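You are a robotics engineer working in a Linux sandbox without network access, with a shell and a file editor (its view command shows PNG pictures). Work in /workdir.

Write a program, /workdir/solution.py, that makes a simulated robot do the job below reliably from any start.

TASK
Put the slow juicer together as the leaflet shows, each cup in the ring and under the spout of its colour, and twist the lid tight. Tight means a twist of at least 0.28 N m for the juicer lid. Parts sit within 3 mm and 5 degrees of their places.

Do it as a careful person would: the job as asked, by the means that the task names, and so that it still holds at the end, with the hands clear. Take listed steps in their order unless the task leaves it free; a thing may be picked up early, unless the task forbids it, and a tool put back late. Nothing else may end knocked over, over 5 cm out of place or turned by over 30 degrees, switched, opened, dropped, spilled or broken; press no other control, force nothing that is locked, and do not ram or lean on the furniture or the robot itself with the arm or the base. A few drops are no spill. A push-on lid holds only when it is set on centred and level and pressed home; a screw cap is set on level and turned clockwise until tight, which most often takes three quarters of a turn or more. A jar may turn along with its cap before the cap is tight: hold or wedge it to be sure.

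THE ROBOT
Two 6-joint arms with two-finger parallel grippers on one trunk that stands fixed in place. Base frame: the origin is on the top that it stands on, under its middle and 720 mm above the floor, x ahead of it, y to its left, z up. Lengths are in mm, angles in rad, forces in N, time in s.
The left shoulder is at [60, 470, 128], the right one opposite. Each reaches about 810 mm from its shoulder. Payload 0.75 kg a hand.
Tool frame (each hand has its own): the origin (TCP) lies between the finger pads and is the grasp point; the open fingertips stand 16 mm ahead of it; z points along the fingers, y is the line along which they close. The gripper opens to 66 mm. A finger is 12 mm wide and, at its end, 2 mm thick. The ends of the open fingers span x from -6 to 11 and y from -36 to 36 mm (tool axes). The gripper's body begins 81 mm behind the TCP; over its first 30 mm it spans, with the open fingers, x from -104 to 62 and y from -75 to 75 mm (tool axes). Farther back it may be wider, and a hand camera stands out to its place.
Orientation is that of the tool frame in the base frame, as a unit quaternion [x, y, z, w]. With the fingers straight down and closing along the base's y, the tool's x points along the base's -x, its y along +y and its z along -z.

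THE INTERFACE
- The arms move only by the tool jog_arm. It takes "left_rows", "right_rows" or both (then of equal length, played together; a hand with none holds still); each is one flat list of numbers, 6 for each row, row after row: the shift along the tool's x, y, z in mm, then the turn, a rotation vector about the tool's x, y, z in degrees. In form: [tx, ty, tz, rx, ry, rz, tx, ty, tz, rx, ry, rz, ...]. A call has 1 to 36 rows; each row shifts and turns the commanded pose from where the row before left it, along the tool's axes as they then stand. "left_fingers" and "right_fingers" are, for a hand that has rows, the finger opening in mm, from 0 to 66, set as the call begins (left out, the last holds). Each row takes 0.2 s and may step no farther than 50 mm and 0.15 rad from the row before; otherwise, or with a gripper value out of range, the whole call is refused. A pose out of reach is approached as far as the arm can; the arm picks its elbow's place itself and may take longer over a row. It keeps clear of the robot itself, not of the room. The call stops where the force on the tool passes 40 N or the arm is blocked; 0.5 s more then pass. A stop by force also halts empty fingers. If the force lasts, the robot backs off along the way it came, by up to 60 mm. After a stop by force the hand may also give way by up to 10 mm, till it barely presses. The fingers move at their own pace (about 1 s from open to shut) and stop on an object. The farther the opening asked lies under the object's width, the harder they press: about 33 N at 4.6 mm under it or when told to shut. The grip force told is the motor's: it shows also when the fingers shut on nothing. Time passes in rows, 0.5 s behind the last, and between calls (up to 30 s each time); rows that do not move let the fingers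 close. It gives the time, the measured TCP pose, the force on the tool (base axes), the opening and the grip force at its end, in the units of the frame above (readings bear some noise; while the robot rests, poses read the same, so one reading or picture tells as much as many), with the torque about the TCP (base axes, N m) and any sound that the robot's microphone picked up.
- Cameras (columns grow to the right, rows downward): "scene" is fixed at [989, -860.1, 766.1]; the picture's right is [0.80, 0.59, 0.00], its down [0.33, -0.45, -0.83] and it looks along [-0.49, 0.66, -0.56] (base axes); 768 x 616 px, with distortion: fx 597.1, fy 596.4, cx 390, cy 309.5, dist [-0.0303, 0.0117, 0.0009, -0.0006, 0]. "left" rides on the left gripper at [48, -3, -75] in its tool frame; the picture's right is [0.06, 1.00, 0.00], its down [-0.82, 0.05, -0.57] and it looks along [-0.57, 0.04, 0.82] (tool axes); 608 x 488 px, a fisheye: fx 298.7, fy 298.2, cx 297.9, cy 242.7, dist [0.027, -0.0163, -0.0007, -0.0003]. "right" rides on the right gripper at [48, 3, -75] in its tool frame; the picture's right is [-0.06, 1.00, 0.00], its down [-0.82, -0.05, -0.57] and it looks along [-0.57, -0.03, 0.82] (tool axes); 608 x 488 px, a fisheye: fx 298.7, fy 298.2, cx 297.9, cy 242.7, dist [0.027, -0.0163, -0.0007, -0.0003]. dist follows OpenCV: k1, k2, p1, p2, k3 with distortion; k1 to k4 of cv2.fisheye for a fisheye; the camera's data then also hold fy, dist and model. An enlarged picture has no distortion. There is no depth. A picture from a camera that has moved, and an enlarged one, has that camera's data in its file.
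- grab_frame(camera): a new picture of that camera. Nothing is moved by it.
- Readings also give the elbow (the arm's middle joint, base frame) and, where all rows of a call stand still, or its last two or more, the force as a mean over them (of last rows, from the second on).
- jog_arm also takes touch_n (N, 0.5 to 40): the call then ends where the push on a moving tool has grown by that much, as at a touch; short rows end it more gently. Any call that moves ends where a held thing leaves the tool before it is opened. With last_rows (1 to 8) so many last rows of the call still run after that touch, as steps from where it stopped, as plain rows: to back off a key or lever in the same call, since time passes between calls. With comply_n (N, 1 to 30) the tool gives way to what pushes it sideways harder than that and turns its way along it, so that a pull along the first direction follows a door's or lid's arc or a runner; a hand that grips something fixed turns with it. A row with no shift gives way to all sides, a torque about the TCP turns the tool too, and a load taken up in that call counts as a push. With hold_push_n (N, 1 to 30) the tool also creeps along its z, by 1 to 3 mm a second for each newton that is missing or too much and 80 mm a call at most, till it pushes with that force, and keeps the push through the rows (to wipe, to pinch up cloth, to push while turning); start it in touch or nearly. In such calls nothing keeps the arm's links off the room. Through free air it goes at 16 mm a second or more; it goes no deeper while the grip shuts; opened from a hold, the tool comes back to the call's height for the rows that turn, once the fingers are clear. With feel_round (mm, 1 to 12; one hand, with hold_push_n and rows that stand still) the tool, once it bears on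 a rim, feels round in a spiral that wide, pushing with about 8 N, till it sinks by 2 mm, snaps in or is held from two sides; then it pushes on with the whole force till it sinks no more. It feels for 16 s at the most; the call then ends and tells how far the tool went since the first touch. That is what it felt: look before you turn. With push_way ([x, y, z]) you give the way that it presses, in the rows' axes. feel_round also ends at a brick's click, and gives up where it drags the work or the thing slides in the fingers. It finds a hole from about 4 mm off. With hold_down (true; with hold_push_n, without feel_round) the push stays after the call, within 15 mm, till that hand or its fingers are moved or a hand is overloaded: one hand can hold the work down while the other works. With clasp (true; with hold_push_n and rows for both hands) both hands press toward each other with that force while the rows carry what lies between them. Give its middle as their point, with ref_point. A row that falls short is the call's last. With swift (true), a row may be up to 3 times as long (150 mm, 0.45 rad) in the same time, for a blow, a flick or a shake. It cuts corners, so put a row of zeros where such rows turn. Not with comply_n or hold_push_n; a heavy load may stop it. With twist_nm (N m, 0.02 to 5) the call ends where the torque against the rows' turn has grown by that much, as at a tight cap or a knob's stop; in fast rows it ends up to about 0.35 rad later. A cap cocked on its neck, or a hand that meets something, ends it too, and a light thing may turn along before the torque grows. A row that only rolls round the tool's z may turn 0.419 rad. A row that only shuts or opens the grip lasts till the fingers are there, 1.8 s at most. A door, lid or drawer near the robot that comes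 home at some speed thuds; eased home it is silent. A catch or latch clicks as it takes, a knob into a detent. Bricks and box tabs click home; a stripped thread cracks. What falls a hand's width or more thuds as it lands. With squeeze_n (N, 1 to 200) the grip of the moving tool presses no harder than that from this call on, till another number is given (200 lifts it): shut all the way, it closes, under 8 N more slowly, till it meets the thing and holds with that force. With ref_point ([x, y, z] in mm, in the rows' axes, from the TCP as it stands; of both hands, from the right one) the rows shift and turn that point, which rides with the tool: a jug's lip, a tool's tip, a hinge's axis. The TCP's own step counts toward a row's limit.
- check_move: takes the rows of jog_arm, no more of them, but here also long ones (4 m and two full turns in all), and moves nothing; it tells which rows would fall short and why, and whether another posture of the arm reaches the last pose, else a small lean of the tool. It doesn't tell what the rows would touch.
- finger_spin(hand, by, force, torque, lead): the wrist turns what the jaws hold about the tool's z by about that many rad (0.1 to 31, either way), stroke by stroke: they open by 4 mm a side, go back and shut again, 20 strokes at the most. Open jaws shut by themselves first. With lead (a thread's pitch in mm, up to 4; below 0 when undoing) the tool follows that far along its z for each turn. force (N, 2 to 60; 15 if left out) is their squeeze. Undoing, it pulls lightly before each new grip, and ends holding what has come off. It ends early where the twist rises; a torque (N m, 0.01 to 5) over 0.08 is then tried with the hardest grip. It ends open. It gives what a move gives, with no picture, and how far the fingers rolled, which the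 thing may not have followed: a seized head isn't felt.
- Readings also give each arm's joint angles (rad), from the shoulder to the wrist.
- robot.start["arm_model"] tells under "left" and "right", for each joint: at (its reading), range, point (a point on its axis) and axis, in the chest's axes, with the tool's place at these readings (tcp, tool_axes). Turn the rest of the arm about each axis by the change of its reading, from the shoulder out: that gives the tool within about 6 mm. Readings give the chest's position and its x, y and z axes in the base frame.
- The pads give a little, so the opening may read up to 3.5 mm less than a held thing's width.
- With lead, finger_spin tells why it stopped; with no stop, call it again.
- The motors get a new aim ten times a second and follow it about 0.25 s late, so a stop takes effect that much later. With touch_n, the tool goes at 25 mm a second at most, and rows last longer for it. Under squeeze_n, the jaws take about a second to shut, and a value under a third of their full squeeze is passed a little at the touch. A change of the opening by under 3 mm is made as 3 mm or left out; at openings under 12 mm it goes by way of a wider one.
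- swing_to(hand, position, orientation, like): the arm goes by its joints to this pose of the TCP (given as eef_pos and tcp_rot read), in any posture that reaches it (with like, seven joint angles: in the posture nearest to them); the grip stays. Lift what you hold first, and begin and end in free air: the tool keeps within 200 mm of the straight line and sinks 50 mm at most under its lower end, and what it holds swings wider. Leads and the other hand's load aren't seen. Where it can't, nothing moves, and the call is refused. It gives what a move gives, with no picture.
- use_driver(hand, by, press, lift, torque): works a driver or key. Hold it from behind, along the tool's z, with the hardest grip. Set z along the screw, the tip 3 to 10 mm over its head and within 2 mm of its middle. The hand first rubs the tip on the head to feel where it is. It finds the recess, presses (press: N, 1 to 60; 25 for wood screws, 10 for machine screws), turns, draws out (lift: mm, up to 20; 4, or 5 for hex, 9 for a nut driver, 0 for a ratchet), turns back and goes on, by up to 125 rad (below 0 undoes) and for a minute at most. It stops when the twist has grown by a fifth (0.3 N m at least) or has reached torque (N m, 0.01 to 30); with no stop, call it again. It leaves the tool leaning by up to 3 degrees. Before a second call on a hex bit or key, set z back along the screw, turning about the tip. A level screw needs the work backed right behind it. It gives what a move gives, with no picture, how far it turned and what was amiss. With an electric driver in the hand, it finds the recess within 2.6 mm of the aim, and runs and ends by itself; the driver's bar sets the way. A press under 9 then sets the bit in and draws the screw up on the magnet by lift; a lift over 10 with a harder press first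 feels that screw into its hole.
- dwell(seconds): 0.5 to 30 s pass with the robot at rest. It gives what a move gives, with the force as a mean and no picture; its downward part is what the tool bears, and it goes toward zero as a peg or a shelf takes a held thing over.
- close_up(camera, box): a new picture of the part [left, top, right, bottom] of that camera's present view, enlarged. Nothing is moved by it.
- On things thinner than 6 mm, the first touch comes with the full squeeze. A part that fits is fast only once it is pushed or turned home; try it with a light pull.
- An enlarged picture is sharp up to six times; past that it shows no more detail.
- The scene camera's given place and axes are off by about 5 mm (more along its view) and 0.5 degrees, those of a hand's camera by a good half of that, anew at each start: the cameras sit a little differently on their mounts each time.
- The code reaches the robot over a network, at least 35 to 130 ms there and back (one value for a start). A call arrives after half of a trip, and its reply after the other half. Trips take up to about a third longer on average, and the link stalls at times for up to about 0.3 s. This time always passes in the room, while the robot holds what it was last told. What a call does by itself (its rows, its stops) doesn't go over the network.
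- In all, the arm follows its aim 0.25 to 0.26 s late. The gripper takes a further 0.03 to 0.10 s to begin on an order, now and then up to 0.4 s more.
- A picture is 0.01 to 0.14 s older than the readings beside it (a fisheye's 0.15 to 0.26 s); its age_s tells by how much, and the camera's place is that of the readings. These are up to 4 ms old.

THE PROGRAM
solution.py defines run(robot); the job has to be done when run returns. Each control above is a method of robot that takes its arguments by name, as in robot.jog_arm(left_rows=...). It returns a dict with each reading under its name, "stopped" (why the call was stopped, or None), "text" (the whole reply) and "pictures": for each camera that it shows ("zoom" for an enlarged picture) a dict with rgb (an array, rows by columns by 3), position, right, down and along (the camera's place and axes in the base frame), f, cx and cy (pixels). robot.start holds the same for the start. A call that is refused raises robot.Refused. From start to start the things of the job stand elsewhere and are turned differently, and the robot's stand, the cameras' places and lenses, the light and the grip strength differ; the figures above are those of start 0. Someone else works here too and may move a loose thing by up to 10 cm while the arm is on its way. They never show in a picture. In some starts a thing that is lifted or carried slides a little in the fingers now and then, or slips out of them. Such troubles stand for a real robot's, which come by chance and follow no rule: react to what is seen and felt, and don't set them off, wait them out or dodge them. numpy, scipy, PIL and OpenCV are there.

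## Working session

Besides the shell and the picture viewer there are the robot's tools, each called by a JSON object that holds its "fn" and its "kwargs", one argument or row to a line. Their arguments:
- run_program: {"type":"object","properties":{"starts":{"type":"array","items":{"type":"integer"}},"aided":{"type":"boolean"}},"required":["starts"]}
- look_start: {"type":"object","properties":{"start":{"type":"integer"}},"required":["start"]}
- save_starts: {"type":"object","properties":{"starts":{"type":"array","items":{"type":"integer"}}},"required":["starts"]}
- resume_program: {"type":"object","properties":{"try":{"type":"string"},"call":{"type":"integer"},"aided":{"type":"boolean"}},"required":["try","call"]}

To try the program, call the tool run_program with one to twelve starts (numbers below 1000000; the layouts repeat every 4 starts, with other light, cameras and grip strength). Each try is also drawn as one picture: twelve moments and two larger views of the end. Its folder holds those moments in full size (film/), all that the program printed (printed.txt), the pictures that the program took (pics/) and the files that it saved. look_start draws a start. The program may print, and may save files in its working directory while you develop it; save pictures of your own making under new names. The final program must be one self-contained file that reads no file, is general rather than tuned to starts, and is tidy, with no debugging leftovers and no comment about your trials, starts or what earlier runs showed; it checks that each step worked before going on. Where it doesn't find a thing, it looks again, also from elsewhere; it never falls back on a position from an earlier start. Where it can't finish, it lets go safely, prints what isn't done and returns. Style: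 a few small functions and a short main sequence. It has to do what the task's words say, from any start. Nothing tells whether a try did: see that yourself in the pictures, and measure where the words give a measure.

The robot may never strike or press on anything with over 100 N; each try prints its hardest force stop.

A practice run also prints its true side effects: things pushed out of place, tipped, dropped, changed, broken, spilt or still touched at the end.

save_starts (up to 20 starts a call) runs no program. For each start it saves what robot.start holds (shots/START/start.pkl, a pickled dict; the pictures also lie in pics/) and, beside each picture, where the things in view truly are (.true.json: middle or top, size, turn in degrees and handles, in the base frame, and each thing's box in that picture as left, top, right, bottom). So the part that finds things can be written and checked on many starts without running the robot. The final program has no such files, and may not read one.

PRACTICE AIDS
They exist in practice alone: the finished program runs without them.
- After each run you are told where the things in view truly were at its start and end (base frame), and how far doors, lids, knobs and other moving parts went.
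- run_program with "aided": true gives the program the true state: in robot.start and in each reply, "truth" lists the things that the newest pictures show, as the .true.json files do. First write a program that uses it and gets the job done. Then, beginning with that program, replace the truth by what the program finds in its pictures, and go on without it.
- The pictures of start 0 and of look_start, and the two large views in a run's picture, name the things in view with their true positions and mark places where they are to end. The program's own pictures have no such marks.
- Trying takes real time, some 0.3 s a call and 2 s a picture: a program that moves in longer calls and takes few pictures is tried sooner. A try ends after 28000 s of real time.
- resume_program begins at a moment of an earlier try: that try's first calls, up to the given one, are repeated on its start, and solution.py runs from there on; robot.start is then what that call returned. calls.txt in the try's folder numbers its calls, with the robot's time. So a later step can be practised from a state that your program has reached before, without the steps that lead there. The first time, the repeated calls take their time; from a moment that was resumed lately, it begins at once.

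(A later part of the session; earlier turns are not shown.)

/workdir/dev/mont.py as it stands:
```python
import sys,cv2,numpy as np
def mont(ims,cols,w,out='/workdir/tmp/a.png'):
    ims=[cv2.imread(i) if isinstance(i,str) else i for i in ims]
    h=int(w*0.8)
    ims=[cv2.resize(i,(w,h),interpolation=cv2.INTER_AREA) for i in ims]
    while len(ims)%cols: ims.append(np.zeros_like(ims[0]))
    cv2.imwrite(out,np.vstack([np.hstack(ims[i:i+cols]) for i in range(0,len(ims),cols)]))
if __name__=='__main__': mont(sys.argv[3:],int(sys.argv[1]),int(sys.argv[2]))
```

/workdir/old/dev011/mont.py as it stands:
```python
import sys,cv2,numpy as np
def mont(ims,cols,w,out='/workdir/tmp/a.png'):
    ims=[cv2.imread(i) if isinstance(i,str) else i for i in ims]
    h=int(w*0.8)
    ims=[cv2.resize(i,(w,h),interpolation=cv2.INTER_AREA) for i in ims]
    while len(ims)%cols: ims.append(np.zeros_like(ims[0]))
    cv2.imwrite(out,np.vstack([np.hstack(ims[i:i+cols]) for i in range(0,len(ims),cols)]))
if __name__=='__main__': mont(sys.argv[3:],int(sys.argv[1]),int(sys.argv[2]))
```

```bash
cd /workdir; cat dev/p7*.py dev/p8*.py dev/m1.py dev/lib.py
```

```text
# ---------------------------------------------------------------- keeping track of the room

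WORK_AREA = ((250, 730), (-640, 640))
GOOD_MATCH = 0.5


def outline(body):
    """Points that enclose a part."""
    return apply(body.T, np.concatenate([ring(r, z) for r, top in body.shape.bulk for z in (0, top)]))


def hand_points(width):
    """Points all over a gripper (tool frame)."""
    return np.concatenate([((block[:, None] + block) / 2)[np.triu_indices(len(block))][::3]
                           for block in gripper_blocks(width)] + gripper_blocks(width))


class World:
    """The arms, the parts and the scene camera, in one frame that the pictures keep true."""

    def __init__(self, robot):
        self.robot, self.parts, self.mounted = robot, {}, []
        self.arms = [Arm(robot, side) for side in ("left", "right")]
        self.scene = View(robot.start["pictures"]["scene"])
        self.lenses = {arm: View(robot.start["pictures"][arm.side]) for arm in self.arms}

    def other(self, arm):
        return self.arms[arm is self.arms[0]]

    def picture(self, camera):
        return self.robot.grab_frame(camera=camera)["pictures"][camera]

    def close_up(self, camera, view, points, margin=12):
        """An enlarged picture of the points and `margin` mm round them."""
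        pixels = view.project(points)
        low, high = pixels.min(0), pixels.max(0)
        spare = margin * view.focal[0] / norm(points.mean(0) - view.T[:3, 3])
        half = view.size * np.clip((((high - low) / 2 + spare) / view.size).max(), 1 / 12, 0.499)
        middle = np.clip((low + high) / 2, half, view.size - half)
        corners = [int(value) for value in (*(middle - half), *(middle + half))]
        zoom = View(self.robot.close_up(camera=camera, box=corners)["pictures"]["zoom"])
        zoom.T = view.T.copy()
        return zoom

    def hand_view(self, arm, points=None):
        """What a hand's camera sees now: all of it, or the points enlarged."""
        view = View(self.picture(arm.side)) if points is None else self.lenses[arm]
        view.T = arm.tool @ arm.camera
        return view if points is None else self.close_up(arm.side, view, points)

    def gripper(self, arm):
        shape = Shape()
        for corners in gripper_blocks(arm.width):
            shape.block(corners)
        return Body(shape, arm.tool)

    def besides(self, *bodies):
        """Everything that may hide the bodies."""
        return [part for part in self.parts.values() if part not in bodies] + [
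            self.gripper(arm) for arm in self.arms]

    def clearance(self, points, ignore=()):
        """The least gap between the points and the table, the parts and the leaflet's stand."""
        x, y, z = points.T
        gaps = [z - BOARD_Z, np.maximum(abs(y) - 240, np.maximum(z - 270, (x + 0.7 * z - 300) / 1.2))]
        for part in self.parts.values():
            if part not in ignore:
                p = apply(inv(part.T), points)
                gaps += [np.maximum(norm(p[:, :2]) - r, p[:, 2] - top) for r, top in part.shape.bulk]
        return np.min(gaps)

    def confirm(self, name, T):
        """Fit a part near an upright pose in an enlarged picture; returns match, body and view."""
        body = Body(SHAPES[name], T, name)
        view = self.close_up("scene", self.scene, apply(T, np.r_[body.shape.points, ring(body.shape.radius, 0)]))
        others = self.besides(self.parts.get(name))
        free = Freedom([body], T[:3, 3], (5, 5, 6), (0, 0, 3 * body.shape.handed))
        match = np.nan_to_num(fit([view], [body], others, [free], 12)[0, 0])
        wrong_colour = colour_score(view, body, np.zeros((1, 3)), others)[0] < -0.1
        return 0 if wrong_colour else match, body, view

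    def search_for(self, name, view, area, z):
        """The part and its enlarged picture, from the best place in the area that bears it out."""
        best = (GOOD_MATCH, None, None)
        for T in candidates(view, name, area, z, 6):
            if all(norm((T - other.T)[:2, 3]) > SHAPES[name].radius + other.shape.radius - 15
                   for other in self.parts.values() if other.name != name):
                best = max(best, self.confirm(name, T), key=lambda option: option[0])
            if best[0] > 0.65:
                break
        return best[1:]

    def survey(self):
        """Find all parts; their known sizes and heights then set the scene camera right."""
        self.scene, views, floors = View(self.picture("scene")), [], []
        for name in SHAPES:
            floors.append(0 if name == "motor" else BOARD_Z)
            part, view = self.search_for(name, self.scene, WORK_AREA, floors[-1])
            if part is None:
                raise Trouble(f"the {name} was not found")
            self.parts[name] = part
            views.append(view)
        parts = list(self.parts.values())
        rise = np.median([floor - part.T[2, 3] for floor, part in zip(floors, parts)])
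        for thing in [self.scene, *views, *parts]:
            thing.T = raised(thing.T, rise)
        for floor, part in zip(floors, parts):
            ray = part.T[:3, 3] - self.scene.T[:3, 3]
            part.T = pose(ray * (floor - part.T[2, 3]) / ray[2]) @ part.T
        freedoms = [Freedom([part], part.T[:3, 3], (3, 3, 0), (0, 0, part.shape.handed))
                    for part in parts]
        freedoms.append(Freedom([self.scene, *views], self.scene.T[:3, 3], 5, 0.5))
        fit(views, parts, self.besides(*parts), freedoms, 2)

    def calibrate(self, arm):
        """Learn where the hand's camera sits, from the open fingers in its picture."""
        view = self.hand_view(arm)
        fingers = Body(finger_edges(arm.width), arm.tool)
        free = Freedom([view], view.T[:3, 3], 3.5, 0.2)
        match = fit([view], [fingers], [], [free], 14)[0, 0]
        note("mount", arm.side, match, free.moved * free.spread)  #DBG
        if match > 0.7:
            arm.camera = inv(fingers.T) @ view.T

    def look(self, views, bodies, freedoms=(), reach=6):
        """Set the hands' poses right from their views (a dict by arm, the scene's under None),
        and move the freedoms with them.  Returns each body's match in each view."""
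        arms = [arm for arm in views if arm]
        hands = {arm: self.gripper(arm) for arm in self.arms}
        others = [part for part in self.parts.values() if part not in bodies] + list(hands.values())
        rides = [Freedom([views[arm], hands[arm], *[arm.held] * bool(arm.held)],
                         apply(arm.tool, -40 * UP), arm.doubt, 0.45 * arm.doubt) for arm in arms]
        doubt = max([arm.doubt for arm in arms], default=0)
        if doubt > 1.2:
            fit(list(views.values()), bodies, others, rides, 7 * doubt)
        match = fit(list(views.values()), bodies, others, rides + list(freedoms), reach)
        for arm in arms:
            arm.error, arm.seen = inv(arm.read) @ hands[arm].T, arm.read
        for arm in self.arms:
            if arm.held:
                arm.in_hand = inv(arm.tool) @ arm.held.T
        show(self, views, bodies, others, match, rides, freedoms)  #DBG
        return match

    def travel(self, arm, goal):
        """Take a hand to a pose, rising first as far as it has to to pass over everything."""
        points = hand_points(arm.width)
        if arm.held:
            points = np.r_[points, apply(inv(arm.tool), outline(arm.held))]
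        start, end, routes = arm.tool, goal, []
        for level in np.arange(0, 200, 20) + min(start[2, 3], end[2, 3]):
            a, b = (raised(T, max(0, level - T[2, 3])) for T in (start, end))
            if arm.strain(a) < 9 and arm.strain(b) < 2.5 or not routes:
                gap = min(self.clearance(apply(T, points), [arm.held]) for T in [a, *arm.sweep(a, b, 30)])
                routes.append((min(gap, 28), -level, a, b))
                if gap >= 28:
                    break
        gap, _, a, b = max(routes, key=lambda route: route[:2])
        note("travel", arm.side, "gap", gap, "up", a[2, 3] - start[2, 3], b[2, 3] - end[2, 3], "q", arm.joints(goal), arm.strain(goal))  #DBG
        pace = 18 if arm.held else 28
        first, last = raised(arm.aim, a[2, 3] - start[2, 3]), arm.aim_for(b)
        arm.play(straight(arm.aim, first, pace) + arm.sweep(first, last, pace)
                 + straight(last, raised(last, end[2, 3] - b[2, 3]), pace))

    def park(self, arm):
        self.travel(arm, tool_pose(arm.shoulder + [250, 0, 200], 0, 10 * DEG))


# ---------------------------------------------------------------- the job

class Step:
    """How a part goes on.  It sits on the part `base`, at `seat` in that one's frame.  The pads take
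    it at `hold` (radius, height), opened to `opening`, leaning by one of `tilts`.  It is brought in
    `over` mm above its seat and lined up at each of `checks` (height, tolerance)."""

    def __init__(self, name, base, seat, hold, opening, tilts, over, checks):
        self.name, self.base, self.seat, self.hold = name, base, np.array(seat, float), hold
        self.opening, self.tilts, self.over, self.checks = opening, tilts, over, checks


STEPS = [
    Step("juice cup", "motor", (-RING_X, 0, 11.3), (0, 70), 66, (30, 40, 50), 45, [(14, 0.9)]),
    Step("pulp cup", "motor", (RING_X, 0, 11.3), (0, 70), 66, (30, 40, 50), 45, [(14, 0.9)]),
    Step("drum", "motor", (0, 0, 124.1), (60.4, 74), 28, (45, 52, 60), 80, [(58, 1.2), (17, 0.7)]),
    Step("strainer", "drum", (0, 0, 4), (54.5, 80), 26, (55, 62), 110, [(95, 2.5), (23, 0.5)]),
    Step("auger", "motor", (0, 0, 138), (0, 77.5), 50, (45, 50, 55), 100, [(85, 2.5), (43, 0.5)]),
    Step("lid", "drum", (0, 0, 75.5), (0, 64), 66, (60, 70), 52, [(18, 0.5)]),
    Step("pusher", "lid", (0, 0, 32), (0, 78), 60, (65, 72, 80), 85, [(62, 0.5)]),
]


def grasp_pose(step, T, azimuth, tilt, side):
    """The tool's pose on a part that stands at T; a rim is taken to the left or right of its middle."""
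    radius, height = step.hold
    across = side * radius * np.array([-np.sin(azimuth), np.cos(azimuth), 0])
    return tool_pose(T[:3, 3] + across + height * UP, azimuth, tilt)


def seat_pose(world, step):
    base = world.parts[step.base].T
    return pose(apply(base, step.seat), heading(base[:, 0]) * UP)


def grasp_cost(world, arm, step, T, rise, *grasp):
    """How awkward and how cramped it is to hold a part at T and `rise` mm higher."""
    tool = grasp_pose(step, T, *grasp)
    gap = world.clearance(apply(tool, hand_points(step.opening)),
                          [world.parts[step.name], *world.mounted[3:]])
    skew = wrap(grasp[0] - heading(T[:3, 3] - arm.shoulder))
    return arm.strain(tool) + arm.strain(raised(tool, rise)) + max(0, 2 - gap / 12) ** 2 + 0.3 * skew ** 2


def plan(world, step):
    """The best arm, grasp and turn on the way for a step: (cost, arm, azimuth, tilt, side, turn)."""
    part, seat, options = world.parts[step.name], seat_pose(world, step), []
    turn = wrap(heading(seat[:, 0]) - heading(part.T[:, 0]))
    arm = min(world.arms, key=lambda arm: norm(part.T[:3, 3] - arm.shoulder))
    picks = heading(part.T[:3, 3] - arm.shoulder) + np.arange(-70, 71, 10) * DEG
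    puts = picks + turn if part.shape.handed else (
        heading(seat[:3, 3] - arm.shoulder) + np.arange(-70, 71, 10) * DEG)
    for tilt in np.array(step.tilts) * DEG:
        for side in (1, -1) if step.hold[0] else (1,):
            ends = [np.array([(grasp_cost(world, arm, step, T, rise, azimuth, tilt, side),
                               arm.joints(grasp_pose(step, T, azimuth, tilt, side))[3])
                              for azimuth in azimuths])
                    for T, rise, azimuths in ((part.T, 100, picks), (seat, step.over, puts))]
            costs = ends[0][:, :1] + ends[1][:, 0] + 0.2 * (ends[0][:, 1:] - ends[1][:, 1]) ** 2
            if part.shape.handed:
                costs += 1e6 * (1 - np.eye(len(picks)))
            i, j = np.unravel_index(costs.argmin(), costs.shape)
            options.append((costs[i, j] + 0.5 * (tilt - step.tilts[0] * DEG), arm, picks[i], tilt, side, puts[j]))
    return min(options, key=lambda option: option[0])


def look_at_loose(world, arm, part, with_scene=False):
    """Measure a standing part and the hand against each other; tells whether it is still there."""
    views = {arm: world.hand_view(arm)}
    if with_scene:
        views[None] = world.close_up("scene", world.scene, outline(part))
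    bodies = [part] + [other for other in world.parts.values() if other is not part]
    free = Freedom([part], part.T[:3, 3], (2, 2, 0.3), (0, 0, part.shape.handed))
    return np.nanmin(np.r_[world.look(views, bodies, [free])[:, 0], 1]) > 0.4


def pick(world, step, arm, *grasp):
    part = world.parts[step.name]
    drop = part.shape.bulk[-1][1] - step.hold[1] + 26
    back = pose(-35 * np.array([np.cos(grasp[0]), np.sin(grasp[0]), -0.6]))
    world.travel(arm, back @ raised(grasp_pose(step, part.T, *grasp), drop))
    arm.grip(step.opening)
    for tolerance in (3, 1):
        if not look_at_loose(world, arm, part, tolerance == 3):
            raise Trouble(f"the {part.name} is not where it was")
        arm.arrive(raised(grasp_pose(step, part.T, *grasp), drop), tolerance)
    arm.lower(arm.tool[2, 3] - grasp_pose(step, part.T, *grasp)[2, 3], 15)
    if not look_at_loose(world, arm, part):
        raise Trouble(f"the {part.name} is not where it was")
    miss = inv(grasp_pose(step, part.T, *grasp)) @ arm.tool
    note("grasp miss", miss[:3, 3], rotvec(miss) / DEG)  #DBG
    arm.grip(0)
    note("width", arm.width)  #DBG
    arm.held, arm.in_hand = part, inv(arm.tool) @ part.T
    arm.shift(35 * UP, 6)
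    slide = Freedom([part], apply(arm.tool, PAD), 2, 4)
    world.look({arm: world.hand_view(arm), None: world.close_up("scene", world.scene, outline(part))},
               [part] + [other for other in world.parts.values() if other is not part], [slide], 14)


def watch(world, arm, point):
    """Put a free hand where its camera has a clear view of what goes on just above a point."""
    azimuth = heading(point - arm.shoulder)
    place = point - 175 * np.array([np.cos(azimuth), np.sin(azimuth), 0]) + 115 * UP
    arm.grip(66)
    world.travel(arm, min((tool_pose(place, azimuth + skew * DEG, 50 * DEG) for skew in (-20, 0, 20)), key=arm.strain))
    world.look({arm: world.hand_view(arm)}, [part for part in world.parts.values() if part is not world.other(arm).held])


def look_at_stack(world, arm, part, helper, slack=1.0):
    """Measure a part against what has been put together, in all cameras that can see it."""
    base = world.mounted[-1] if helper else world.parts["motor"]
    views = {arm: world.hand_view(arm), None: world.close_up("scene", world.scene, np.r_[outline(part), outline(base)[outline(base)[:, 2] > 50]])}
    if helper:
        views[helper] = world.hand_view(helper, np.r_[outline(part), outline(base)[outline(base)[:, 2] > 50]])
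    freedoms = [Freedom([part], apply(arm.tool, PAD), slack, 1.5 * slack), Freedom([views[None]], part.T[:3, 3], 1, 0)]
    return world.look(views, [part, *world.mounted], freedoms, 7 * slack)


def place(world, step, arm, azimuth):
    part, helper = arm.held, None
    seat = seat_pose(world, step)
    if not step.seat[0]:
        helper = world.other(arm)
        watch(world, helper, seat[:3, 3] + step.checks[-1][0] * UP)

    def goal(height):
        seat = raised(seat_pose(world, step), height)
        tool = seat @ inv(arm.in_hand)
        turn = 0 if part.shape.handed else azimuth - heading(tool[:, 2])
        return about(seat[:3, 3], turn * UP) @ tool

    outward = seat[:3, 0] * np.sign(step.seat[0]) * 25
    world.travel(arm, pose(outward) @ goal(step.over))
    look_at_stack(world, arm, part, helper, 2)
    arm.arrive(pose(outward / 2) @ goal(step.over - 10), 3)
    for height, tolerance in step.checks:
        arm.lower(arm.tool[2, 3] - goal(height)[2, 3], 15)
        for _ in range(4):
            look_at_stack(world, arm, part, helper)
            miss = inv(raised(seat_pose(world, step), height)) @ part.T
            note("MISS", part.name, height, miss[:3, 3], rotvec(miss) / DEG * [1, 1, part.shape.handed], lean(miss) / DEG)  #DBG
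            if norm(miss[:2, 3]) < 1.3 * tolerance and lean(miss) < 1.5 * DEG:
                break
            arm.arrive(goal(height), tolerance)
    arm.lower(arm.tool[2, 3] - goal(-3)[2, 3], 4)
    look_at_stack(world, arm, part, helper)
    miss = inv(seat_pose(world, step)) @ part.T
    note("SEAT", part.name, miss[:3, 3], rotvec(miss) / DEG * [1, 1, part.shape.handed], lean(miss) / DEG)  #DBG
    arm.held = None
    arm.grip(step.opening)
    arm.shift((part.shape.bulk[-1][1] - step.hold[1] + 35) * UP, 6)
    part.T = pose(part.T[:3, 3] * [1, 1, 0] + seat[2, 3] * UP, heading(part.T[:, 0]) * UP)
    look_at_stack(world, arm, part, helper, 2)
    miss = inv(seat_pose(world, step)) @ part.T
    note("DONE", part.name, miss[:3, 3], rotvec(miss) / DEG * [1, 1, part.shape.handed], lean(miss) / DEG)  #DBG
    world.mounted.append(part)


def run(robot):
    world = World(robot)
    for arm in world.arms:
        world.park(arm)
        world.calibrate(arm)
    world.survey()
    world.mounted.append(world.parts["motor"])
    for arm in world.arms:
        world.look({arm: world.hand_view(arm)}, list(world.parts.values()))
    for step in STEPS:
        checkpoint(world, step.name)
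        cost, arm, azimuth, tilt, side, final = plan(world, step)
        note("PLAN", step.name, cost, arm.side, azimuth / DEG, tilt / DEG, side, final / DEG)
        pick(world, step, arm, azimuth, tilt, side)
        place(world, step, arm, final)
    checkpoint(world, "end")
    for arm in world.arms:
        world.park(arm)
import glob,pickle,sys,time,json
sys.path.insert(0,'/workdir/dev')
for f in sorted(glob.glob('/workdir/dev/p[1-8]*.py')): exec(compile(open(f).read(),f,'exec'))
from mont import mont
def note(*a): print(*[f"{x:.2f}" if isinstance(x,(float,np.floating)) else x for x in a])
def show(*a): pass
np.set_printoptions(precision=2,suppress=True,linewidth=200)
def overlay(view,bodies,others=(),crop=None,col=(0,255,0),scale=1):
    im=cv2.cvtColor(view.rgb,cv2.COLOR_RGB2BGR).copy()
    if scale!=1: im=cv2.resize(im,None,fx=scale,fy=scale,interpolation=cv2.INTER_CUBIC)
    allp=[]
    for b in bodies:
        _,px,_=visible_edges(view,b,list(bodies)+list(others)); px=(px+.5)*scale-.5; allp.append(px)
        for p in px: cv2.circle(im,(int(round(p[0]*16)),int(round(p[1]*16))),16,col,-1,cv2.LINE_AA,4)
    if crop:
        p=np.concatenate(allp); c=(p.min(0)+p.max(0))/2; h=max((np.ptp(p[:,0]))/1.25,np.ptp(p[:,1]))/2*crop
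        s=614/(2*h)
        im=cv2.warpAffine(im,np.array([[s,0,384-s*c[0]],[0,s,307-s*c[1]]]),(768,614),flags=cv2.INTER_LINEAR)
    return im
def nm(t): return t['name'].replace('juicer ','')
def truth_pose(t): return pose([*t['centre'][:2],t['foot_top_z'][0]],UP*t['yaw']*DEG)

def pics(run):
    """call number -> picture dict with rgb"""
    rec=pickle.load(open(f'/workdir/runs/{run}/rec.pkl','rb'))
    files=sorted(f for f in glob.glob(f'/workdir/runs/{run}/pics/*.png') if '/000_' not in f)
    calls=[n for n,(k,a,o) in enumerate(rec) if n and o.get('pictures')]
    return rec,dict(zip(calls,files))
def pic(rec,files,n):
    p=dict(list(rec[n][2]['pictures'].values())[0]); p['rgb']=cv2.imread(files[n])[...,::-1].copy(); return p

def mkview(d):
    v=View.__new__(View); v.T=d['T'].copy(); v.focal,v.middle,v.model,v.dist=d['focal'],d['middle'],d['model'],d['dist']
    v.rgb=cv2.imread(d['file'])[...,::-1].copy(); v.size=np.array(v.rgb.shape[1::-1]); v.blurs={}; v.maps={}; v.tone=np.log(v.rgb.astype('f')+40); return v
def looks(run): return {l['n']:l for l in pickle.load(open(f'/workdir/tmp/looks_{run}.pkl','rb'))}
```

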